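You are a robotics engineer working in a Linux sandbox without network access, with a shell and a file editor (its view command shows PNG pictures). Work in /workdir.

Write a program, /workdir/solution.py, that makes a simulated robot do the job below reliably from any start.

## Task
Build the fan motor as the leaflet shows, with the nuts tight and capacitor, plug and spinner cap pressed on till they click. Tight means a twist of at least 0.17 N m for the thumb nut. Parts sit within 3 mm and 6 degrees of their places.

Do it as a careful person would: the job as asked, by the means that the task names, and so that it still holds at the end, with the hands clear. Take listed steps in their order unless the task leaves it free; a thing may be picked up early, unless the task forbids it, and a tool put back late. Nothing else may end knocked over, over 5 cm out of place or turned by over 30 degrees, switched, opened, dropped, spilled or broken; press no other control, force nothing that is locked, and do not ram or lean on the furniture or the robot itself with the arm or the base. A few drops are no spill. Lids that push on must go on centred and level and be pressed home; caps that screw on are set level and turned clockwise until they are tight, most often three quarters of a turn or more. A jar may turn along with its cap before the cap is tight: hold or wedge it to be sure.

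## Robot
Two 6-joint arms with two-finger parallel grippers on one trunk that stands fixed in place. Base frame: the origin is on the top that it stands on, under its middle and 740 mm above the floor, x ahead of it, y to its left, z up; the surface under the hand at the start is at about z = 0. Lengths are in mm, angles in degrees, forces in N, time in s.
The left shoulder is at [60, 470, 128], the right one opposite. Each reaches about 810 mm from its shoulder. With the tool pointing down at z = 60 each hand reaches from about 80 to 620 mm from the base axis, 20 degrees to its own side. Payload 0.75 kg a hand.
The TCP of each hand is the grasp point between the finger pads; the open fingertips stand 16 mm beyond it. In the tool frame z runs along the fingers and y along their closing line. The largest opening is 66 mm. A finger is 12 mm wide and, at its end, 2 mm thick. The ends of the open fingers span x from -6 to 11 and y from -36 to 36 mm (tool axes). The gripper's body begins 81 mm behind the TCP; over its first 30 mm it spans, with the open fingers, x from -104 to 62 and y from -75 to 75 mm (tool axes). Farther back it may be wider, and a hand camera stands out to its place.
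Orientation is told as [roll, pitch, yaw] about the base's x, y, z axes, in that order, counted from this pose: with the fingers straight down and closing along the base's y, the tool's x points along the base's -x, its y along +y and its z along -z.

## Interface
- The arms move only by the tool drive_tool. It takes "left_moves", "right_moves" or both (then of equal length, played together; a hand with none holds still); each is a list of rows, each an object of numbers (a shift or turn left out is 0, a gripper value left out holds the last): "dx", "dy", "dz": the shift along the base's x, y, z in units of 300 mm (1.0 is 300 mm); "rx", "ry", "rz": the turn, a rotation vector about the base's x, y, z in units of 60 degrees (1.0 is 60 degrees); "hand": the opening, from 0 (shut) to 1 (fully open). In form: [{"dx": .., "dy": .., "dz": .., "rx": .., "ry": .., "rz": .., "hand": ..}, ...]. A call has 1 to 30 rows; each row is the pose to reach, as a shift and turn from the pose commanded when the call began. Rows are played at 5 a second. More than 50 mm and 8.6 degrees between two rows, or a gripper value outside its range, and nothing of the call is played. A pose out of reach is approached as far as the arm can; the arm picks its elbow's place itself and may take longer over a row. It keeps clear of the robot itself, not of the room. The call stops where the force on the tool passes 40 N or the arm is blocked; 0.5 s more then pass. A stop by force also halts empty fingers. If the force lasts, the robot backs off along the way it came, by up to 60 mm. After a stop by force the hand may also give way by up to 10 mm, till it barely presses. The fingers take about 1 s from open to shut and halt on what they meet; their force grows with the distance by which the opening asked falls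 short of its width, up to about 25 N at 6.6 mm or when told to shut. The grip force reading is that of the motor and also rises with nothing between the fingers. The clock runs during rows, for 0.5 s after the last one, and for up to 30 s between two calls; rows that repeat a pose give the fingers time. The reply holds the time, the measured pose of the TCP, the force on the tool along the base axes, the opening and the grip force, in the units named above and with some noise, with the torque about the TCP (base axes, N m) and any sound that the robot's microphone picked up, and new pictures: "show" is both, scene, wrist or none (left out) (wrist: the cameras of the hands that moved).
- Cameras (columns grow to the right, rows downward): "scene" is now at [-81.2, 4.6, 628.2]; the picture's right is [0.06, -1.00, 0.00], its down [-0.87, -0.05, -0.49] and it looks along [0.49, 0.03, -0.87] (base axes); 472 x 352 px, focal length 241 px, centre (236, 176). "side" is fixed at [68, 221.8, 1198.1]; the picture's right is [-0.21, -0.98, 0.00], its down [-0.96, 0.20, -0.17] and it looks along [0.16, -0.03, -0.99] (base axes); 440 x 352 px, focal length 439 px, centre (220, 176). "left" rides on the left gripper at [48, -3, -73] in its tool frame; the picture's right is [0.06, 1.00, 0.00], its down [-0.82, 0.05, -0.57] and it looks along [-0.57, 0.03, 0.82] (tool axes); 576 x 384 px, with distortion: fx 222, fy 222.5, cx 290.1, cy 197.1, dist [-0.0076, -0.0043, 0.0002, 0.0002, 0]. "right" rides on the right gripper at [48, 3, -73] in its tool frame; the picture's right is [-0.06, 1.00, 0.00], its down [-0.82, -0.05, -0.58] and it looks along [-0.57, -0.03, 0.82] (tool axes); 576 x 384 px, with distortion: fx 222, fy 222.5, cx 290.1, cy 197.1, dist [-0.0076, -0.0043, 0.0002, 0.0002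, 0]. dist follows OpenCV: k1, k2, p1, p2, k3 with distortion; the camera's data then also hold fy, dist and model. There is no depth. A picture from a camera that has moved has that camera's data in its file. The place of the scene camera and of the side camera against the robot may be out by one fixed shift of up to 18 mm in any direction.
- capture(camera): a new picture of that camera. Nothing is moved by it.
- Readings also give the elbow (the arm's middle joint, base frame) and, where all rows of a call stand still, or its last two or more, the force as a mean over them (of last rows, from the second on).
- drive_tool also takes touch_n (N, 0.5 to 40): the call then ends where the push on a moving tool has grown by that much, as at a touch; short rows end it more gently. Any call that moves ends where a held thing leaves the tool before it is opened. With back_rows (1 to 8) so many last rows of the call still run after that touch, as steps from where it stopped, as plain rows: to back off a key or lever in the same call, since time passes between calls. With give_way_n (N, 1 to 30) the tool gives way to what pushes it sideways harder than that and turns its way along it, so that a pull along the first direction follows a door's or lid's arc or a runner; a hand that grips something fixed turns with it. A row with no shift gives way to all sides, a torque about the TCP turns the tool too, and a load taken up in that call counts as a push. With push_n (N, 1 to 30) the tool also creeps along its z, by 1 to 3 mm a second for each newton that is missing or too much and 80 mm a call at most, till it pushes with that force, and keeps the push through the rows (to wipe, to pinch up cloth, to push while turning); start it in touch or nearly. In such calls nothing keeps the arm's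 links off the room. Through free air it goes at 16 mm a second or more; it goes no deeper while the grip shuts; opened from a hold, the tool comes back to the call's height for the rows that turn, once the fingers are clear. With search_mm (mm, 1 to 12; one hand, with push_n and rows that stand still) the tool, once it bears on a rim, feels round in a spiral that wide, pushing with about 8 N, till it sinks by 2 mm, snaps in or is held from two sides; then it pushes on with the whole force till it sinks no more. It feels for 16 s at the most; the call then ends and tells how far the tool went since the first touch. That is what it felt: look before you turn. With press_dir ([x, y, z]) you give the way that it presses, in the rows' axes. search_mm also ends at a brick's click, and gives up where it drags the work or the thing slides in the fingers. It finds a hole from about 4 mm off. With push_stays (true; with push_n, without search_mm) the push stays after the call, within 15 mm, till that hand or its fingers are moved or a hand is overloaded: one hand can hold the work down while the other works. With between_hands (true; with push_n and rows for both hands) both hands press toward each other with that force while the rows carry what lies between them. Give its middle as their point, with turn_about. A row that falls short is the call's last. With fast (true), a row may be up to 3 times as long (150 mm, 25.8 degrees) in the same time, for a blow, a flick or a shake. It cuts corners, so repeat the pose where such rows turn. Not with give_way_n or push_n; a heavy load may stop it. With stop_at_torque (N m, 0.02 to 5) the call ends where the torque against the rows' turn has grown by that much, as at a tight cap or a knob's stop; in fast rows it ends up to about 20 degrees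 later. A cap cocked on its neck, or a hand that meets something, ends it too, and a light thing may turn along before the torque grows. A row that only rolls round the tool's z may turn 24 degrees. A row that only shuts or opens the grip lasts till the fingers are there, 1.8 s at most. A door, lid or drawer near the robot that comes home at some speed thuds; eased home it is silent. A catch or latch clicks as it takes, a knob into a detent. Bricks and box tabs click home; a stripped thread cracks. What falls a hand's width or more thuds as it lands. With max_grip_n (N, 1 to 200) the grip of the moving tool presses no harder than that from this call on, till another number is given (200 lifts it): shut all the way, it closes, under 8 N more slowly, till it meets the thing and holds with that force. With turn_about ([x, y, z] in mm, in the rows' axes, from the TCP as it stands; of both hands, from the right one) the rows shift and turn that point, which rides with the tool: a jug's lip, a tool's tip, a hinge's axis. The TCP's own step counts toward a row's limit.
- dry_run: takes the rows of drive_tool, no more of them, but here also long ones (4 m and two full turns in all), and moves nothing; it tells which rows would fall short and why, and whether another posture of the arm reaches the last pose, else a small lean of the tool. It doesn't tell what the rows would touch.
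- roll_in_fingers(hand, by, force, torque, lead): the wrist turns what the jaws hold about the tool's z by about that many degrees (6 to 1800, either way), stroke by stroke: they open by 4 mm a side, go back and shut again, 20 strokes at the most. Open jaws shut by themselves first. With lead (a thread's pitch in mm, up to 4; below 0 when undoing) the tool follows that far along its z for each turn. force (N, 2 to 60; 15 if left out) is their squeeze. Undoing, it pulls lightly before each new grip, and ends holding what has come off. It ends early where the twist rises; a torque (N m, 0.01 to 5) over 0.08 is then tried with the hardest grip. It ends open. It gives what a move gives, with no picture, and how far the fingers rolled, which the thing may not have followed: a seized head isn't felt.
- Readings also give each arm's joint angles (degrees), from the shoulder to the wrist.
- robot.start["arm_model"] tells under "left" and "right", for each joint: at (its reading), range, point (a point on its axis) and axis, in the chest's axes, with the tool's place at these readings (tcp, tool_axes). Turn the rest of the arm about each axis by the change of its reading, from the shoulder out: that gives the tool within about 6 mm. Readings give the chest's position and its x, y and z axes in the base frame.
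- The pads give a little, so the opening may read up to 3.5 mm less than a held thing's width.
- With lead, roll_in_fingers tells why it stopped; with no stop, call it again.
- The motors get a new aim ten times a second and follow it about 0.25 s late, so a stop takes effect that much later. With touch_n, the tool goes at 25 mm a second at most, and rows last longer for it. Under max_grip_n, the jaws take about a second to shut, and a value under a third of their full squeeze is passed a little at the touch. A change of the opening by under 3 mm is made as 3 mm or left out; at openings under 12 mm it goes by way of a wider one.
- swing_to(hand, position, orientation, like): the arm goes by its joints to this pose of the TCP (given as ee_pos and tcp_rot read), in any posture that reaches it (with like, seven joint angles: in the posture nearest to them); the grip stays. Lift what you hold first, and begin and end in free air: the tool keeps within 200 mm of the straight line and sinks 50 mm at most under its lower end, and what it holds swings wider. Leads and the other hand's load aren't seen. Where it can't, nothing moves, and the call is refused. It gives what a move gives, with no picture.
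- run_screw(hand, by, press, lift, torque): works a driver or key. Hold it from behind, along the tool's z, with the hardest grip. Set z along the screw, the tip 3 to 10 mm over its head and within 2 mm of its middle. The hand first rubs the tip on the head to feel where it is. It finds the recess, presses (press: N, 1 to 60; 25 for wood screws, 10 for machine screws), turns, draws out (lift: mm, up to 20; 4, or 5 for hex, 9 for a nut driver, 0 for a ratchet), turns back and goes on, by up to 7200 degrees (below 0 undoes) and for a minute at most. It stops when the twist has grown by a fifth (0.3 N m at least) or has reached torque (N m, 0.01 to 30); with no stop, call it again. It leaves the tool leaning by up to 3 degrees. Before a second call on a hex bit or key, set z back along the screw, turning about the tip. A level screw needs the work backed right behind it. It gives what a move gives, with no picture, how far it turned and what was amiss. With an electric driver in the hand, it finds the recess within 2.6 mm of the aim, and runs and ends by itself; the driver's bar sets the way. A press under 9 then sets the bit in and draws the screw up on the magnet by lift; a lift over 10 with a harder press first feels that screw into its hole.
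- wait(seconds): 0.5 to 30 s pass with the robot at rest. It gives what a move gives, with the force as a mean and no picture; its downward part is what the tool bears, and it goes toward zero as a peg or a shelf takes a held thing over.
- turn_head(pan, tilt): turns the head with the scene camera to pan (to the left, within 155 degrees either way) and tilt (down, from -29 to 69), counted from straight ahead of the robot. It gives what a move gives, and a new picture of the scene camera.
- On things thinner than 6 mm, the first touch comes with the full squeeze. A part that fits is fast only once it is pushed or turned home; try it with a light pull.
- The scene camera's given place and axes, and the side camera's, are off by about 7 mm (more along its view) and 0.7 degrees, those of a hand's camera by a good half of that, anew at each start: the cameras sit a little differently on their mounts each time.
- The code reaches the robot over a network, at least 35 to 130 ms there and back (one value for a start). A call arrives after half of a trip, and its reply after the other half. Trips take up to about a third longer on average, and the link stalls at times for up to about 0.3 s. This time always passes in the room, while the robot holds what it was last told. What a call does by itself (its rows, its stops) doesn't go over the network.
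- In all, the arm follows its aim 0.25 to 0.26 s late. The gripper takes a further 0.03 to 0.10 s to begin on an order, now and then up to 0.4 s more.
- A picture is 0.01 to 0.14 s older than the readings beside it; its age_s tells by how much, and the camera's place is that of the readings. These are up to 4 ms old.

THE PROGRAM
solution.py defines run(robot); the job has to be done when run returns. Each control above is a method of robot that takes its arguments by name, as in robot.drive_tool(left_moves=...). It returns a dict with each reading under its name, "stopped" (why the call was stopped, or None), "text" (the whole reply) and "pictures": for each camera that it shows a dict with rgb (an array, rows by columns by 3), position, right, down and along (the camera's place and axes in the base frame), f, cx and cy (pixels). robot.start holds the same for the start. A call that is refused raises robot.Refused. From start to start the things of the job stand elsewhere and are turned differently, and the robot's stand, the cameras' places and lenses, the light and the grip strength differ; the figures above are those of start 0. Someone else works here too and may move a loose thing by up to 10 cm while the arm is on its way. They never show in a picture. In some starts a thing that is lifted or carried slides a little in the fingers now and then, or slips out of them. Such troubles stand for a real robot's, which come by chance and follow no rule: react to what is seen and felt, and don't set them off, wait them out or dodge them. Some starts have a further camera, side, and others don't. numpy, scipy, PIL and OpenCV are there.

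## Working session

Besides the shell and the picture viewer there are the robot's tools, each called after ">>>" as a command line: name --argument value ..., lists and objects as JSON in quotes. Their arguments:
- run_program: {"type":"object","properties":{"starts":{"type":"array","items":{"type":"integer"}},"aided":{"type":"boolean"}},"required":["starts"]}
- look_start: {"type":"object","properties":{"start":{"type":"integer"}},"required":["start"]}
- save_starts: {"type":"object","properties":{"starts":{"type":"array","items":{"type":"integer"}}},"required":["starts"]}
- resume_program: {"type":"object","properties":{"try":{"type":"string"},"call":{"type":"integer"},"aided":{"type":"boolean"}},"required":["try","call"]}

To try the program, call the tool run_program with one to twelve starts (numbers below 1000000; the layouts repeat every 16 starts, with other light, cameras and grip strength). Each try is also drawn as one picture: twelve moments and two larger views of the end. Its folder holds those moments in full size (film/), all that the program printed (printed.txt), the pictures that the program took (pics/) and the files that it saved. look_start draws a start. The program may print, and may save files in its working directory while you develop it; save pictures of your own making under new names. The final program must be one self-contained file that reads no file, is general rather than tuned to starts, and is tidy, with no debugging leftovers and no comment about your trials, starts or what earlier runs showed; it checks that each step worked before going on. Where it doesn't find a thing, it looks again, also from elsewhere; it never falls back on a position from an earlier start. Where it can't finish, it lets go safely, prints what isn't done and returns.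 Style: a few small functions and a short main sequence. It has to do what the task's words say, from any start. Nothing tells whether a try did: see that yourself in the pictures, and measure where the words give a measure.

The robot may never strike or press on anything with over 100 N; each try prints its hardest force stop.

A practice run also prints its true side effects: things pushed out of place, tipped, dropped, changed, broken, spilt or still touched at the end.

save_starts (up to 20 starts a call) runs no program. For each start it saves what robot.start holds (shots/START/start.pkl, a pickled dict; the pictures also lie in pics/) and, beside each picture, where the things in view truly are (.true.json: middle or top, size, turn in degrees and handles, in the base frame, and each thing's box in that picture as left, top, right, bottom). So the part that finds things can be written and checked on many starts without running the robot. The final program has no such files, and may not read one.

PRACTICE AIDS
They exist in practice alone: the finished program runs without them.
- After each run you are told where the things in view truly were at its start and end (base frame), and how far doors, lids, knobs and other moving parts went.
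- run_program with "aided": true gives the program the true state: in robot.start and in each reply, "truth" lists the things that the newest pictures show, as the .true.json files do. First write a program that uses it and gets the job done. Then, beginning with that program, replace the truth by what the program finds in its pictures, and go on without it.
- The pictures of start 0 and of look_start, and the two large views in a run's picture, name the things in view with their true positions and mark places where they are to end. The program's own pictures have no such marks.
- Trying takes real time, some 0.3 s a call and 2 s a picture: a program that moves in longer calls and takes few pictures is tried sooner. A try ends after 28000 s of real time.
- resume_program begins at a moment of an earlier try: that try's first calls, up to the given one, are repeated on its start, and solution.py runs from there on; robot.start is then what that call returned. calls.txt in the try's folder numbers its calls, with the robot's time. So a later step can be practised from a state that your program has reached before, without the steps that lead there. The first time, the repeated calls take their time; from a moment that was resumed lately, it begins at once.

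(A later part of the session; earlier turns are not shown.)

```bash
cd /workdir; wc -l src/*.py; ls runs | tail -15
```

```text
   105 src/a_geom.py
   186 src/b_solid.py
   147 src/c_models.py
   192 src/d_arm.py
   242 src/e_view.py
   238 src/f_find.py
    68 src/g_calibrate.py
   152 src/h_plan.py
   177 src/i_bench.py
   187 src/j_handle.py
   178 src/k_build.py
  1872 total
012_start12
012_start2
012_start6
012_start8
012_start9
014_start16
014_start17
014_start20
014_start21
014_start22
014_start24
014_start25
014_start26
014_start29
014_start30
```

```bash
cd /workdir; cat src/d_arm.py src/j_handle.py
```

```text
# ---------------------------------------------------------------- arms

UPPER_ARM, FOREARM, WRIST_TO_TCP = np.array([59.55, 0, 300]), 300.0, 199.7
JOINT_RANGES = np.array([(-170, 170), (-100, 67), (16, 174), (-150, 150), (10, 123), (-172, 172)])
# Degrees that each joint sags for a mm of lever of the elbow, the wrist, the tool and a load of 1 kg, and degrees
# that it trails unloaded.
SAG = np.array([(0, 0, 0, 0), (7, 14, 11, 20), (0, 11, 3, 11), (0, 0, 21, 50), (0, 0, 21, 50), (0, 0, 0, 0)]) / 1e4
FRICTION = np.array([0.18, 0.42, 0.25, 0.18, 0.2, 0.25])
SHOULDER = np.eye(6)[1]
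FINGERS_DOWN = pose(np.diag([-1.0, 1, -1]))


def read_pose(reply, side):
    angles = Rotation.from_euler('xyz', reply[side + '_tcp_rot'], degrees=True)
    return pose(angles.as_matrix(), reply[side + '_ee_pos']) @ FINGERS_DOWN


def camera_pose(picture):
    u, _, v = np.linalg.svd(np.transpose([picture['right'], picture['down'], picture['along']]))
    return pose(u @ v, picture['position'])


class Arm:
    """One arm. Its joints sag under their commands and trail them as they move, so the commands lead by as much."""

    def __init__(self, robot, side):
        self.robot, self.side, self.sign = robot, side, 1 if side == 'left' else -1
        self.shoulder = np.add(robot.start['arm_model'][side]['point'][1], robot.start['chest position']).round()
        self.offsets, self.white, self.clicked = np.zeros(6), None, False
        self.load, self.held_gap, self.fetched_from, self.shunned = None, 0, None, []
        self.note(robot.start)
        self.lead = self.lead_for(self.joints, 0)
        self.mount = inverse(self.tool) @ camera_pose(robot.start['pictures'][side])

    def note(self, reply):
        self.reply = reply
        self.joints = self.solve(read_pose(reply, self.side))[0] + self.offsets
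        self.gap = reply[self.side + '_finger_gap']
        self.push = reply[self.side + '_ft_force'][2]
        self.clicked |= any(sound in reply.get('heard', '') for sound in ('click', 'snap'))

    @property
    def tool(self):
        return self.chain(self.joints)[0]

    def chain(self, joints):
        """The tool's pose at these joint angles, and a point and a direction of each joint's axis."""
        axes = (-self.sign * Z, Y, Y, -self.sign * X, Y, -self.sign * X)
        links = (0 * X, UPPER_ARM, FOREARM * X, 0 * X, 0 * X, WRIST_TO_TCP * X)
        frame, points, directions = shift(*self.shoulder), [], []
        for angle, axis, link in zip(joints - np.array([0, 0, 90, 0, 0, 0]), axes, links):
            points.append(frame[:3, 3])
            directions.append(frame[:3, :3] @ axis)
            frame = frame @ turn(axis, angle) @ shift(*link)
        return frame @ turn(Y, 90), np.array(points), np.array(directions)

    def solve(self, tools):
        """The joint angles for one tool pose or a stack of them, and how many degrees of range each has to spare."""
        x, y, z = np.moveaxis(tools[..., :3, 3] - WRIST_TO_TCP * tools[..., :3, 2] - self.shoulder, -1, 0)
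        upper, kink = np.linalg.norm(UPPER_ARM), np.arctan2(UPPER_ARM[0], UPPER_ARM[2])
        bend = np.arccos(np.clip((x * x + y * y + z * z - upper ** 2 - FOREARM ** 2) / (2 * upper * FOREARM), -1, 1))
        lean = np.arctan2(np.hypot(x, y), z) - np.arctan2(FOREARM * np.sin(bend), upper + FOREARM * np.cos(bend))
        heading = np.arctan2(y, x)
        forearm = Rotation.from_euler('yz', np.stack([lean + bend - np.pi / 2, heading], -1).reshape(-1, 2))
        m = np.swapaxes(forearm.as_matrix(), 1, 2).reshape(tools[..., :3, :3].shape) @ tools[..., :3, :3]
        joints = np.degrees(np.stack([
            -self.sign * heading, lean - kink, bend + kink, -self.sign * np.arctan2(m[..., 1, 2], -m[..., 2, 2]),
            np.arccos(m[..., 0, 2].clip(-1, 1)), -self.sign * np.arctan2(m[..., 0, 1], -m[..., 0, 0])], -1))
        return joints, np.minimum(joints - JOINT_RANGES[:, 0], JOINT_RANGES[:, 1] - joints).min(axis=-1)

    def line(self, goal, joints):
        """Joint angles along the straight line to a tool pose, from where these joint angles put the tool."""
        start = self.chain(joints)[0]
        step = difference(goal, start)
        count = int(max(np.linalg.norm(step[:3]) / 20, np.degrees(np.linalg.norm(step[3:])) / 8)) + 1
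        path = self.solve(np.array([nudged(start, step * n / count) for n in range(1, count + 1)]))[0]
        return list(np.unwrap(np.r_[[joints], path], period=360, axis=0)[1:])

    def lead_for(self, joints, ways):
        """How far the command lies from these joint angles while each joint moves up (1) or down (-1) or rests (0)."""
        tool, pivots, axes = self.chain(joints)
        load, mass = (apply(tool, self.load.middle), self.load.kind.mass) if self.load else (tool[:3, 3], 0)
        levers = np.cross(axes[:, None], np.array([pivots[2], pivots[3], tool[:3, 3], load]) - pivots[:, None]) @ -Z
        sag = (SAG * levers) @ [1, 1, 1, mass]
        return ways * (FRICTION + 0.45 * np.abs(sag)) - sag

    def within_friction(self, factor):
        return self.lead.clip(self.lead_for(self.joints, -factor), self.lead_for(self.joints, factor))

    def commands(self, path, speed):
        """Joint commands that take the joints along a path at up to so many mm a second, and the way that each
        joint moves last. The first command only takes up the friction."""
        result, ways = [], np.zeros(6)
        for last, joints in zip([self.joints, *path], path):
            turned = np.where(np.abs(joints - last) > 0.05, np.sign(joints - last), ways)
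            if not result or np.any(turned != ways):
                result.append(last + self.lead_for(last, 0.7 * turned))
            ways, gone = turned, difference(self.chain(joints)[0], self.chain(last)[0])
            count = int(max(np.linalg.norm(gone[:3]) / (speed / 5), np.degrees(np.linalg.norm(gone[3:])) / 7.5)) + 1
            result += list(np.linspace(result[-1], joints + self.lead_for(joints, ways), count + 1)[1:])
        return result, ways

    def send(self, commands, opening=None, **options):
        """One call that plays joint commands, or none; tells whether it was stopped."""
        poses = [self.chain(joints - self.offsets)[0] for joints in [self.joints + self.lead, *commands]]
        steps = [difference(goal, poses[0]) / np.repeat([300, np.pi / 3], 3) for goal in poses[1:]]
        rows = [dict(zip(('dx', 'dy', 'dz', 'rx', 'ry', 'rz'), step.tolist())) for step in steps] or [{}, {}]
        if opening is not None:
            rows = [dict(row, hand=min(opening / 66, 1)) for row in rows]
        command = commands[-1] if len(commands) else self.joints + self.lead
        self.note(self.robot.drive_tool(**{self.side + '_moves': rows}, **options))
        self.lead, stopped = command - self.joints, self.reply['stopped']
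        if stopped or 'push_n' in options:
            self.lead = self.lead_for(self.joints, -0.7 * SHOULDER) * ('the measured one' not in (stopped or ''))
        if self.load and self.gap < self.held_gap - 3:
            load, self.load = self.load, None
            raise Mishap(f'the {load.kind.name} slipped out of the fingers', apply(self.tool, load.middle))
        return bool(stopped)

    def drive(self, path, speed=200, touching=False, show='none', **options):
        """Takes the joints along a path and tells whether they were stopped. A move through free air also shows how
        far the commands truly lead."""
        (commands, ways), chunk = self.commands(path, speed), 22
        if 'touch_n' in options:
            self.send([commands.pop(0)])
        commands += commands[-1:] * (show != 'none')
        for first in range(0, len(commands), chunk):
            if self.send(commands[first:first + chunk], show=show if first + chunk >= len(commands) else 'none', **options):
                return True
        if not touching:
            self.lead += np.where(ways, 0.6 * (self.lead_for(self.joints, ways) - self.lead), 0)
            self.lead = self.within_friction(1.4)
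        return False

    def move(self, goal, **options):
        """A straight line to a tool pose."""
        return self.drive(self.line(goal, self.joints), **options)

    def touch(self, goal, force=10, speed=25):
        """A straight line to a tool pose that ends where the hand bears on something; tells whether it does."""
        return self.move(goal, touching=True, touch_n=force, speed=speed)

    def feel(self, goal):
        """Like touch, but a touch only counts if it comes twice in one place, as friction feels much the same."""
        for _ in range(4):
            before = self.tool
            if not self.touch(goal):
                return False
            if np.linalg.norm((self.tool - before)[:3, 3]) < 2.5:
                break
        return True

    def seek(self, way, width, force):
        """Feels for the opening near where the load bears on a rim, and pushes on into it."""
        self.send([], push_n=force, search_mm=width, press_dir=way.tolist())

    def circle(self, point, centre, radii, depth, **options):
        """Leads a point of the tool round a centre at these radii, by the wrist alone, which rocks a little too. The
        shoulder meanwhile bears down by so many mm."""
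        tool, pivots, axes = self.chain(self.joints)
        here, angles = apply(tool, point), RANDOM.uniform(0, 7) + np.arange(len(radii)) * np.pi / 5
        offsets = np.c_[(centre - here)[:2] + radii[:, None] * np.c_[np.cos(angles), np.sin(angles)], radii * np.sin(1.7 * angles) / 130]
        turns = np.degrees(np.linalg.solve(twist(pivots, axes, here)[[0, 1, 5], 3:], offsets.T)).T
        self.send(self.dipped(self.joints, depth) + self.lead_for(self.joints, SHOULDER) + turns @ np.eye(6)[3:], **options)

    def grip(self, opening, **options):
        self.send([], opening, **options)

    def trim(self, goal, point, tolerance, tries=3):
        """Works off what friction leaves of the way to a tool pose, as seen at a point in the tool's axes. Small
        errors go by the shoulder and the wrist alone, whose moves scatter least."""
        used, scale = [1, 3, 4, 5], np.array([1, 1, 1, 50])
        for number in range(tries):
            tool, pivots, axes = self.chain(self.joints)
            here = apply(tool, point)
            slopes = twist(pivots, axes, here)[[0, 1, 2, 5]][:, used] * scale[:, None]
            step = np.linalg.solve(slopes, np.r_[apply(goal, point) - here, difference(goal, tool)[5]] * scale)
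            sizes = np.abs(step) * np.linalg.norm(slopes, axis=0)
            needed = sizes > np.maximum(tolerance * (1 + number / 4), [1, 0, 0, 0])
            log('    trim off', apply(goal, point) - here, 'tilt', difference(goal, tool)[3:] * 57.3, 'lead', self.lead - self.lead_for(self.joints, 0), 'push', self.push)
            if not needed.any():
                return
            if sizes[1:3].max() > 2.5:
                self.move(goal, speed=40)
            else:
                self.drive([self.joints + np.degrees(step * needed) @ np.eye(6)[used]])

    def dipped(self, joints, mm):
        """The joint angles at which a turn of the shoulder alone has lowered the tool by so many mm."""
        return joints + SHOULDER * np.degrees(mm / np.linalg.norm((self.chain(joints)[0][:3, 3] - self.shoulder)[:2]))


# ---------------------------------------------------------------- picking up and putting down

PADS = np.array([3.25, 0, 12.0])
SPARE_OPENINGS = np.array([SPARE_OPENING, 15, 22])


def swung(degrees, slide=0):
    """In the tool's axes, a turn about the line between the finger pads, and a slide along the fingers."""
    return shift(*PADS + slide * Z) @ turn(Y, degrees) @ shift(*-PADS)


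def pick_costs(arm, kind, at, relief):
    """What it costs to take a part with each of its grips, and the pose, among those that look alike, to take it at."""
    grips = GRIPS[kind]
    table = costs(arm, (at @ kind.alike)[:, None] @ grips.holds, grips.widths + SPARE_OPENING, relief)
    return table.min(axis=0) + grips.costs, at @ kind.alike[table.argmin(axis=0)]


def best_put(bench, arm, kind, holds, widths, extras, relief, near):
    """The best way to set a part down for the left hand from one of these holds, each with its extra cost: the
    whole cost, the hold's number and the part's pose. If it is laid on its side, standing it up is part of the cost."""
    def best(places, onward):
        table = costs(arm, places[:, None] @ holds, widths + SPARE_OPENING, relief) + onward[:, None] + extras
        place, hold = np.unravel_index(table.argmin(), table.shape)
        return table.min(), hold, places[place]

    rests, upright = resting(kind)
    spots, onward = free_spots({arm, bench.left}, relief, np.linalg.norm(apply(rests[0], kind.hull)[:, :2], axis=1).max(), near)
    places, onward = (spots[:, None] @ YAWS).reshape(-1, 1, 4, 4) @ rests, onward.repeat(len(YAWS))[:, None]
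    stood = best(places[:, upright].reshape(-1, 4, 4), onward.repeat(upright.sum()))
    grips = Grips(*(column[GRIPS[kind].halfway] for column in GRIPS[kind]))
    if stood[0] < extras.min() + 5.5 or not len(grips.holds):
        return stood
    tables = np.array([costs(other, places[:, :, None] @ grips.holds, grips.widths + SPARE_OPENING, relief) for other in bench.arms])
    standing = (tables + onward[..., None])[:, :, upright].min(axis=(1, 2), keepdims=True) + grips.costs
    onward = onward + 4 + (tables + standing).min(axis=(0, 3))
    kept = np.isfinite(onward) & ~upright & (relief.settle(kind, places)[..., 2, 3] < places[..., 2, 3] + 0.5)
    return min(stood, best(places[kept], onward[kept]), key=lambda put: put[0]) if kept.any() else stood


def refit(bench, part, view):
    """Updates a loose part from a close view; a part that doesn't show there is lost."""
    mm, degrees = (1, 3) if part.leans else (0.5, 0.5)
    rested = bench.ground().settle(part.kind, part.at, 2 * part.leans)
    expected = rested if abs((rested - part.at)[2, 3]) < 3.5 else part.at
    prior = stiffness((3, 3, mm), (degrees, degrees, 6), lever=part.middle - part.at[:3, 3])
    seen = track(part.kind, view, expected, prior, bench.near(part.middle, part))
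    log('   refit', part.kind.name, 'q %.2f' % seen.quality, np.array(DBG[-2:])[:, 2].astype(float), difference(seen.at, part.at) * DEG)
    dump(view, [(part.kind, seen.at)], 'refit')
    if seen.quality < 0.42:
        bench.loose.remove(part)
        raise Mishap(f'the {part.kind.name} is no longer where it was', part.middle)
    part.at = seen.at


def check_hold(arm, view):
    """Measures how the part lies in the fingers, where it may have swung or slid. The rotor, which is seen along
    its shaft, shows little of its depth."""
    load = arm.load
    expected = view.tool @ load.at
    prior = stiffness((1.5, 0.4, 0.1 if load.kind is ROTOR else 1), (3, 5, 1.5), view.tool, apply(view.tool, PADS) - expected[:3, 3])
    starts = [view.tool @ swung(*change) @ load.at for change in ((0, 0), (-8, 0), (8, 0), (0, 3.5), (0, 7))]
    fits = [fit(load.kind, [view], at, prior, view.hand[:2], masked=False) for at in starts]
    fitted = fits[np.argmax([fitted.share + 0.04 * (fitted is fits[0]) for fitted in fits])]
    log('   hold', load.kind.name, 'gap %.1f len %.0f' % (arm.gap, fitted.length), np.array([f.share for f in fits]), difference(inverse(view.tool) @ fitted.at, load.at) * DEG, off_truth(apply(fitted.at, load.kind.middle)))
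    dump(view, [(load.kind, fitted.at)], 'hold')
    load.at = inverse(view.tool) @ fitted.at


def pick(bench, arm, part, hold, width):
    """Takes a loose part, with the tool at a pose given in the part's axes, and lifts it."""
    opening = roomy(arm, part.at @ hold, width + SPARE_OPENINGS, bench.relief(but=part))
    for _ in range(3):
        before = part.middle
        refit(bench, part, bench.look(arm, part.at @ hold @ shift(z=-APPROACH), opening=opening))
        if np.linalg.norm(part.middle - before) < 4:
            break
    goal = part.at @ hold
    if not arm.feel(goal):
        arm.trim(goal, PADS, 0.9)
    log('   at grip', difference(inverse(goal) @ arm.tool, np.eye(4)) * DEG, 'push', arm.push)
    if np.linalg.norm((arm.tool - goal)[:3, 3]) < 4:
        arm.grip(0)
    log('   gripped gap %.1f (width %.1f) force %.1f' % (arm.gap, width, arm.reply[arm.side + '_finger_force']))
    if not 0.82 * width - 4 < arm.gap < width + 2:
        arm.shunned.append(goal)
        let_go(arm, opening)
        bench.loose.remove(part)
        raise Mishap(f'the fingers missed the {part.kind.name}', part.middle)
    bench.loose.remove(part)
    at = inverse(arm.tool) @ part.at
    arm.load, arm.held_gap, arm.fetched_from = Part(part.kind, shift(y=-apply(at @ hold, PADS)[1]) @ at), arm.gap, part.at
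    arm.move(shift(z=35) @ arm.tool, speed=60, show='wrist')
    check_hold(arm, seen_by(arm))


def let_go(arm, opening):
    """Opens the hand and draws it back; gives the view from there."""
    arm.load = None
    arm.grip(opening)
    arm.move(arm.tool @ shift(z=-APPROACH), speed=70, show='wrist')
    return seen_by(arm)


def put_down(bench, arm):
    """Sets the part in a hand down on a free spot that the left hand reaches, or else where it came from. It may
    come down a little askew, and right itself."""
    load, width, relief, askew = arm.load, arm.gap + 2, bench.relief(), np.array([0, -3, 3, -6, 6])
    holds = np.array([inverse(load.at) @ swung(degrees) for degrees in askew])
    cost, best, place = best_put(bench, arm, load.kind, holds, width, np.abs(askew) * (0.3 + load.kind.mass), relief, arm.tool[:3, 3] * [1, 1, 0])
    place = place if np.isfinite(cost) else arm.fetched_from
    log('  put', load.kind.name, 'cost', cost, 'at', place[:3, 3], 'axis', place[:3, 2])
    set_down(bench, arm, place, swung(askew[best]), roomy(arm, place @ holds[best], width + SPARE_OPENINGS, relief))


def set_down(bench, arm, place, swing, opening):
    load = arm.load
    check_hold(arm, bench.look(arm, shift(z=18) @ place @ inverse(load.at) @ swing))
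    goal = place @ inverse(load.at) @ swing
    arm.move(shift(z=5) @ goal, speed=50)
    arm.touch(shift(z=-8) @ goal, 6, 12)
    log('   down', difference(arm.tool @ load.at, place) * DEG, 'push', arm.push)
    part = Part(load.kind, shift(*(apply(arm.tool, load.middle) - apply(place, load.kind.middle))[:2]) @ place)
    bench.loose.append(part)
    refit(bench, part, let_go(arm, opening))


# A plan gives its cost, the arm, the part, the pose to take it at, the grip, and whether it can then go straight in.
Plan = collections.namedtuple('Plan', 'cost arm part at grip direct')


def moving_plans(bench, part, relief):
    """For each arm, the best way to take a part and set it down elsewhere."""
    grips = GRIPS[part.kind]
    for arm in bench.arms:
        picking, poses = pick_costs(arm, part.kind, part.at, relief)
        some = np.union1d(np.argsort(picking)[:40], np.flatnonzero(grips.halfway | (grips.leans > 125)))
        some = some[np.isfinite(picking[some])]
        if len(some):
            cost, best, _ = best_put(bench, arm, part.kind, grips.holds[some], grips.widths[some], picking[some], relief, part.middle * [1, 1, 0])
            yield Plan(3 + cost, arm, part, poses[some[best]], some[best], False)


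def best_plan(bench, parts, fitting):
    """The best way to get one of these parts nearer its place, given what it costs to fit it with each grip."""
    plans, reliefs = [], [bench.relief(but=part) for part in parts]
    for part, relief in zip(parts, reliefs):
        picking, poses = pick_costs(bench.left, part.kind, part.at, relief)
        best = np.argmin(picking + fitting)
        plans.append(Plan(picking[best] + fitting[best], bench.left, part, poses[best], best, True))
    for part, relief in zip(parts, reliefs):
        if min(plan.cost for plan in plans) > 4 + 2 * (len(plans) > len(parts)):
            plans += moving_plans(bench, part, relief)
    log(' plans', np.array([plan.cost for plan in plans]))
    return min(plans, key=lambda plan: plan.cost)


def carry_out(bench, plan):
    grips, plan.part.at = GRIPS[plan.part.kind], plan.at
    log(' plan', plan.part.kind.name, plan.part.middle, 'direct' if plan.direct else 'move', plan.arm.side, 'cost %.1f lean %.0f width %.0f tool tilt %.0f' % (plan.cost, grips.leans[plan.grip], grips.widths[plan.grip], angle_between((plan.at @ grips.holds[plan.grip])[:3, 2], -Z)))
    pick(bench, plan.arm, plan.part, grips.holds[plan.grip], grips.widths[plan.grip])
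    if not plan.direct:
        put_down(bench, plan.arm)


def fetch(bench, kind, place, lean):
    """Gets a part into the left hand, held so that it can go to its place with the hand leaning no more than so
    many degrees. A part that is out of reach or lies on its side is first set down nearer or upright."""
    grips = GRIPS[kind]
    fitting = costs(bench.left, (place @ kind.alike)[:, None] @ grips.holds, grips.widths + 7, bench.relief()).min(axis=0)
    fitting = np.where(grips.leans <= lean, fitting + grips.leans / 12, np.inf)
    log(' fitting', fitting.min(), grips.leans[fitting.argmin()], grips.widths[fitting.argmin()], grips.costs[fitting.argmin()])
    if not np.isfinite(fitting.min()):
        raise Unfinished(f'the hand has no room to fit the {kind.name}')
    for _ in range(5):
        parts = [part for part in bench.loose if part.kind is kind]
        if not parts:
            raise Mishap(f'no {kind.name} is known')
        plan = best_plan(bench, parts, fitting - fitting.min())
        if not np.isfinite(plan.cost):
            raise Unfinished(f'the hand has no room to take the {kind.name}')
        carry_out(bench, plan)
        if plan.direct:
            return
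    raise Mishap(f'the {kind.name} could not be brought within reach')
```

```bash
cd /workdir; cat src/k_build.py exp/e10.py
```

```text
# ---------------------------------------------------------------- building

# A step gives the part, its place on the base, the built-in part that guides it, how far above its place it meets
# rims, below what height it counts as in, and how far the hand may lean.
Step = collections.namedtuple('Step', 'kind place guide rims slack lean', defaults=(3, 15))
STEPS = [
    Step(BEARING, shift(z=24.1), None, [4], 2, 0),
    Step(YOKE, shift(z=40.1), None, [67.9]),
    *[Step(kind, turn(Z, angle) @ shift(32.6, 0, 28.6), YOKE, [37.5, 26.1], lean=8)
      for kind, angle in ((RED_POLE, 90), (RED_POLE, 270), (YELLOW_POLE, 0), (YELLOW_POLE, 180))],
    Step(ROTOR, shift(z=24.1), BEARING, [42, 9], 4),
    Step(SPACER, shift(z=69.1), ROTOR, [97]),
    Step(BEARING, shift(z=83.1), ROTOR, [83]),
    Step(SHIELD, shift(z=66.1), None, [41.9], 2),
    *[Step(NUT, quarter @ shift(STUD, STUD, 97.2), None, [10.8], 7.5, 0) for quarter in QUARTERS],
    Step(PLUG, shift(0, 85, 24.1), None, [9], 4.5, 8),
    Step(CAPACITOR, shift(0, -85, 24.1), None, [8.5], 4.5, 8),
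    Step(COLLAR, shift(z=116.7), ROTOR, [49.4]),
    Step(IMPELLER, shift(z=126.7), ROTOR, [39.4]),
    Step(CAP, shift(z=154.2), ROTOR, [11.9], 4.5, 8),
]


def drift(bench, view):
    """The small move that takes the motor from where it is kept to where this view shows it."""
    base = bench.fixed[BASE]
    others = [(kind, at) for kind, at in view.hand + bench.near(base[:3, 3]) if kind is not BASE]
    fitted = fit(BASE, [view], base, stiffness(1.2, 0.3, lever=view.at[:3, 3] - base[:3, 3]), others)
    log('   base share %.2f len %.0f' % (fitted.share, fitted.length), difference(fitted.at, base) * DEG)
    dump(view, [(BASE, fitted.at)], 'base', others)
    return fitted.at @ inverse(base)


def beside(bench, part, view, moved):
    """What may hide a built-in part in a view that shows the motor moved by so much."""
    return view.hand + [(kind, moved @ at) for kind, at in bench.near(part.middle, part)]


def place_of(bench, step):
    """Where a step's part belongs, going by how its guide sits."""
    guide = next((part for part in bench.built if part.kind is step.guide), None)
    if not guide:
        return bench.fixed[BASE] @ step.place
    nominal = bench.fixed[BASE] @ next(other.place for other in STEPS if other.kind is step.guide)
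    leaning = onto(Z, guide.at[:3, 2]) if step.guide is ROTOR else np.eye(4)
    foot = np.r_[guide.at[:2, 3], nominal[2, 3]]
    return shift(*foot) @ leaning @ shift(*-nominal[:3, 3]) @ bench.fixed[BASE] @ step.place


def over(arm, place, height):
    """The tool's pose that has the part in the hand so far above a place."""
    return place @ shift(z=height) @ inverse(arm.load.at)


def height_over(arm, place):
    return (inverse(place) @ arm.tool @ arm.load.at)[2, 3]


def aim(bench, step):
    """Brings the part in the left hand over its place, and gives that place as the hand's camera has it."""
    arm, place, height = bench.left, place_of(bench, step), max(step.rims[0], 78 * (step.kind is SHIELD)) + 12
    for _ in range(3):
        goal = over(arm, place, height)
        view = bench.look(arm, goal)
        check_hold(arm, view)
        moved = drift(bench, view)
        for guide in [part for part in bench.built if part.kind is step.guide is not BEARING]:
            prior = stiffness(0.3, (1.5, 1.5, 0.5) if guide.kind is ROTOR else 0.4)
            seen = fit(guide.kind, [view], moved @ guide.at, prior, beside(bench, guide, view, moved))
            log('   guide', guide.kind.name, 'share %.2f len %.0f' % (seen.share, seen.length), difference(seen.at, moved @ guide.at) * DEG)
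            dump(view, [(guide.kind, seen.at)], 'guide', beside(bench, guide, view, moved))
            guide.at = inverse(moved) @ seen.at
        place = moved @ place_of(bench, step)
        if np.linalg.norm((over(arm, place, height) - goal)[:3, 3]) < 2:
            break
    return place


def dip(arm, place, rim):
    """Lowers the part in the hand past a rim by the shoulder alone, whose moves scatter least. Tells whether it came
    to bear on something."""
    ready = arm.chain(arm.dipped(arm.solve(over(arm, place, rim))[0], -3))[0]
    if arm.touch(ready):
        return True
    arm.trim(ready, arm.load.at[:3, 3], 0.45)
    log('  over rim', rim, off_place(arm, place))
    return arm.drive([arm.dipped(arm.joints, height_over(arm, place) - rim + 7)], 10, True, touch_n=8)


def wiggle(arm, place):
    """Feels for the way in where the part in the hand bears on a rim; tells whether it sank."""
    start = height_over(arm, place)
    for radii in ((1.5, 4.5), (3, 6)):
        arm.circle(arm.load.at[:3, 3], apply(place, start * Z), np.r_[np.linspace(*radii, 28), 0, 0], 0, push_n=5, press_dir=(-place[:3, 2]).tolist())
        log('  wiggled', off_place(arm, place))
        if height_over(arm, place) < start - 2:
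            return True
    return False


def lower(arm, place, step):
    """Lowers the part in the hand into its place; tells whether it got there."""
    for rim in step.rims:
        if height_over(arm, place) > rim + 2 and dip(arm, place, rim) and height_over(arm, place) > step.slack:
            log('  dipped', off_place(arm, place))
            if not wiggle(arm, place):
                return False
    for _ in range(3):
        aside = (inverse(place) @ arm.tool @ arm.load.at)[:2, 3]
        arm.touch(over(arm, place @ shift(*aside * 0.6), -8))
        log('  lowered', off_place(arm, place))
        if height_over(arm, place) < step.slack or arm.clicked:
            return True
        if not wiggle(arm, place):
            break
    return False


def press(arm, place):
    """Pushes the part in the hand home, harder each time, till it clicks."""
    for force in (14, 22, 30):
        if not arm.clicked:
            arm.touch(over(arm, place, -12), force, 8)
            log('  pressed', force, off_place(arm, place), arm.reply.get('heard'))
    return arm.clicked


def screw_on(arm, place):
    """Turns the nut in the hand down its stud; tells whether it came tight."""
    arm.load = None
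    for _ in range(4):
        arm.note(arm.robot.roll_in_fingers(hand=arm.side, by=900, force=12, torque=0.25, lead=1))
        log('  rolled', (inverse(place) @ arm.tool)[:3, 3], 'roll %.0f gap %.1f' % (arm.joints[5], arm.gap), arm.reply['stopped'], arm.reply.get('heard'), [line for line in arm.reply['text'].split('\n') if not line.startswith(('left_', 'right_', 'chest', 'head', 'truth'))])
        arm.lead = arm.lead_for(arm.joints, 0)
        if arm.reply['stopped']:
            return True
    return False


def insert(bench, step):
    """Takes the part in the left hand to its place and fastens it there."""
    arm, kind, relief = bench.left, step.kind, bench.relief()
    tools = place_of(bench, step) @ kind.alike @ inverse(arm.load.at)
    spare = arm.solve(shift(z=step.rims[0] + 15) @ tools)[1]
    awkward = costs(arm, tools, arm.gap + 8, relief).clip(0, 50) + (10 - spare).clip(0) / 5 + 20 * tools[:, 2, 2]
    arm.load.at = arm.load.at @ inverse(kind.alike[awkward.argmin()])
    place = aim(bench, step) @ spoil(step)
    opening, arm.clicked = roomy(arm, over(arm, place, 0), arm.gap + np.array([7, 11, 16]), relief), False
    if not lower(arm, place, step):
        arm.move(shift(z=step.rims[0] + 15 - height_over(arm, place)) @ arm.tool, speed=40)
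        raise Mishap(f'the {kind.name} would not go in')
    fast = screw_on(arm, place) if kind is NUT else press(arm, place) if kind in (PLUG, CAPACITOR, CAP) else True
    view = let_go(arm, opening)
    moved, part = drift(bench, view), Part(kind, place_of(bench, step))
    others = beside(bench, part, view, moved)
    tight = track(kind, view, moved @ part.at, stiffness((1, 1, 0.3), 1), others, 1, 1)
    free = track(kind, view, moved @ part.at, stiffness(3, 5), others)
    dump(view, [(kind, tight.at)], 'built', others)
    nominal = inverse(moved @ bench.fixed[BASE] @ step.place)
    log(' RESULT', kind.name, fast, 'tight q %.2f' % tight.quality, difference(nominal @ tight.at, np.eye(4)) * DEG, 'free q %.2f' % free.quality, difference(nominal @ free.at, np.eye(4)) * DEG, off_truth(part.middle))
    part.at = inverse(moved) @ tight.at
    bench.built.append(part)


def prepare(bench, number):
    """Before a step, moves away the parts that the motor would be in the way of by the time they are needed."""
    base = bench.fixed[BASE]
    for part in [part for part in bench.loose if np.linalg.norm((part.middle - base[:3, 3])[:2]) < 170 and part.kind.radius < 40]:
        needed = max(n for n, step in enumerate(STEPS) if step.kind is part.kind)
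        relief = bench.relief(but=part)
        reliefs = [relief, Relief([(step.kind, base @ step.place) for step in STEPS[number:needed]], relief.heights)]
        now, later = (min(pick_costs(arm, part.kind, part.at, heights)[0].min() for arm in bench.arms) for heights in reliefs)
        if later > now + 3.5:
            plan = min(moving_plans(bench, part, relief), key=lambda plan: plan.cost)
            if np.isfinite(plan.cost):
                carry_out(bench, plan)
NEEDED = [s.kind for s in STEPS]
def run(robot):
    r = Logged(robot); bench = Bench(r, NEEDED); t = _time.process_time()
    bench.take_inventory()
    for p in bench.loose: log(p.kind.name, p.middle, 'q %.2f' % p.quality, 'tilt %.0f' % angle_between(p.at[:3, 2], Z))
    checkpoint(bench, 'survey')
    order = PLAN[which(robot)]
    for n, count in order:
        step = STEPS[n]; log('STEP', n, step.kind.name, 'cpu %.0f' % (_time.process_time() - t)); spot = None
        for attempt in range(3):
            try:
                if spot is not None:
                    where, spot = spot, None; bench.search(where * [1, 1, 0])
                for arm in bench.arms:
                    if arm.load: put_down(bench, arm)
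                fetch(bench, step.kind, place_of(bench, step), step.lean)
                todo, count = count, count // 2
                trials(bench, step, todo)
                insert(bench, step); checkpoint(bench, f's{n}'); break
            except Mishap as e: log('MISHAP', e); spot = e.spot
            except Unfinished as e:
                log('UNFINISHED', e); break
            except Exception:
                log('CRASH', _tb.format_exc()); return
        if r.t > 1450: break
    print('calls', r.n, 'cpu %.0f' % (_time.process_time() - t))
_V = [0]
def trials(bench, step, count):
    arm, kind, relief = bench.left, step.kind, bench.relief()
    tools = place_of(bench, step) @ kind.alike @ inverse(arm.load.at)
    spare = arm.solve(shift(z=step.rims[0] + 15) @ tools)[1]
    awkward = costs(arm, tools, arm.gap + 8, relief).clip(0, 50) + (10 - spare).clip(0) / 5 + 20 * tools[:, 2, 2]
    arm.load.at = arm.load.at @ inverse(kind.alike[awkward.argmin()])
    for k in range(count):
        if _R.t > 1500: break
        true = aim(bench, step); a = RANDOM.uniform(0, 6.28); m = (2.0, 2.8, 3.4)[k % 3]; off = m * np.array([np.cos(a), np.sin(a)]); place = true @ shift(*off)
        rim = step.rims[-1]; st = lambda: '(%.1f %.1f|%.1f f%.0f)' % (*(inverse(true) @ arm.tool @ arm.load.at)[:3, 3] - rim * Z, arm.push)
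        if len(step.rims) > 1 and dip(arm, true, step.rims[0]): log('  first rim', st()); wiggle(arm, true)
        touched = dip(arm, place, rim); out = [st()]; variant = '--'; t0 = _R.t
        if height_over(arm, place) > rim - 2.5:
            variant = ('S2', 'P3', 'P7', 'R3')[_V[0] % 4]; _V[0] += 1; start = height_over(arm, place); down = -place[:3, 2]
            for radii in ((1.5, 4.5), (3, 6)):
                rr = np.r_[np.linspace(*radii, 28), 0, 0]; c = apply(place, start * Z)
                if variant == 'S2': arm.seek(down, 2, 6)
                elif variant[0] == 'P': arm.circle(arm.load.at[:3, 3], c, rr, 0, push_n=int(variant[1]), press_dir=down.tolist())
                else: arm.circle(arm.load.at[:3, 3], c, rr, 3)
                out.append(st())
                if height_over(arm, place) < start - 2 or variant == 'S2': break
        aside = (inverse(true) @ arm.tool @ arm.load.at)[:2, 3]
        if kind not in (PLUG, CAPACITOR, CAP) or height_over(arm, place) > rim - 4: arm.touch(over(arm, true @ shift(*aside), max(rim - 12, -5) if kind not in (PLUG, CAPACITOR, CAP) else rim - 6), 6, 12)
        log('TRIAL', kind.name.split()[-1], variant, 'off %.1f %.1f' % tuple(off), 'T' if touched else 'F', *out, '->', st(), 'click' * arm.clicked, '%.0fs' % (_R.t - t0))
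        if arm.clicked: break
        arm.move(over(arm, true @ shift(*aside * 0.5), step.rims[0] + 10), speed=30)
PLAN = {1: ((0, 16), (6, 14), (7, 6)), 10: ((0, 16), (1, 0), (2, 14)), 6: ((0, 12), (6, 4), (16, 8), (17, 8), (18, 10)), 14: ((0, 4), (6, 8), (7, 0), (8, 8), (17, 8), (18, 8)),
        0: ((1, 8), (2, 14), (4, 14)), 9: ((1, 4), (2, 16), (4, 14)), 4: ((14, 16), (15, 16), (0, 8)), 13: ((14, 16), (15, 16)), 8: ((1, 0), (9, 14), (10, 16)), 5: ((1, 4), (9, 10), (10, 16))}
```

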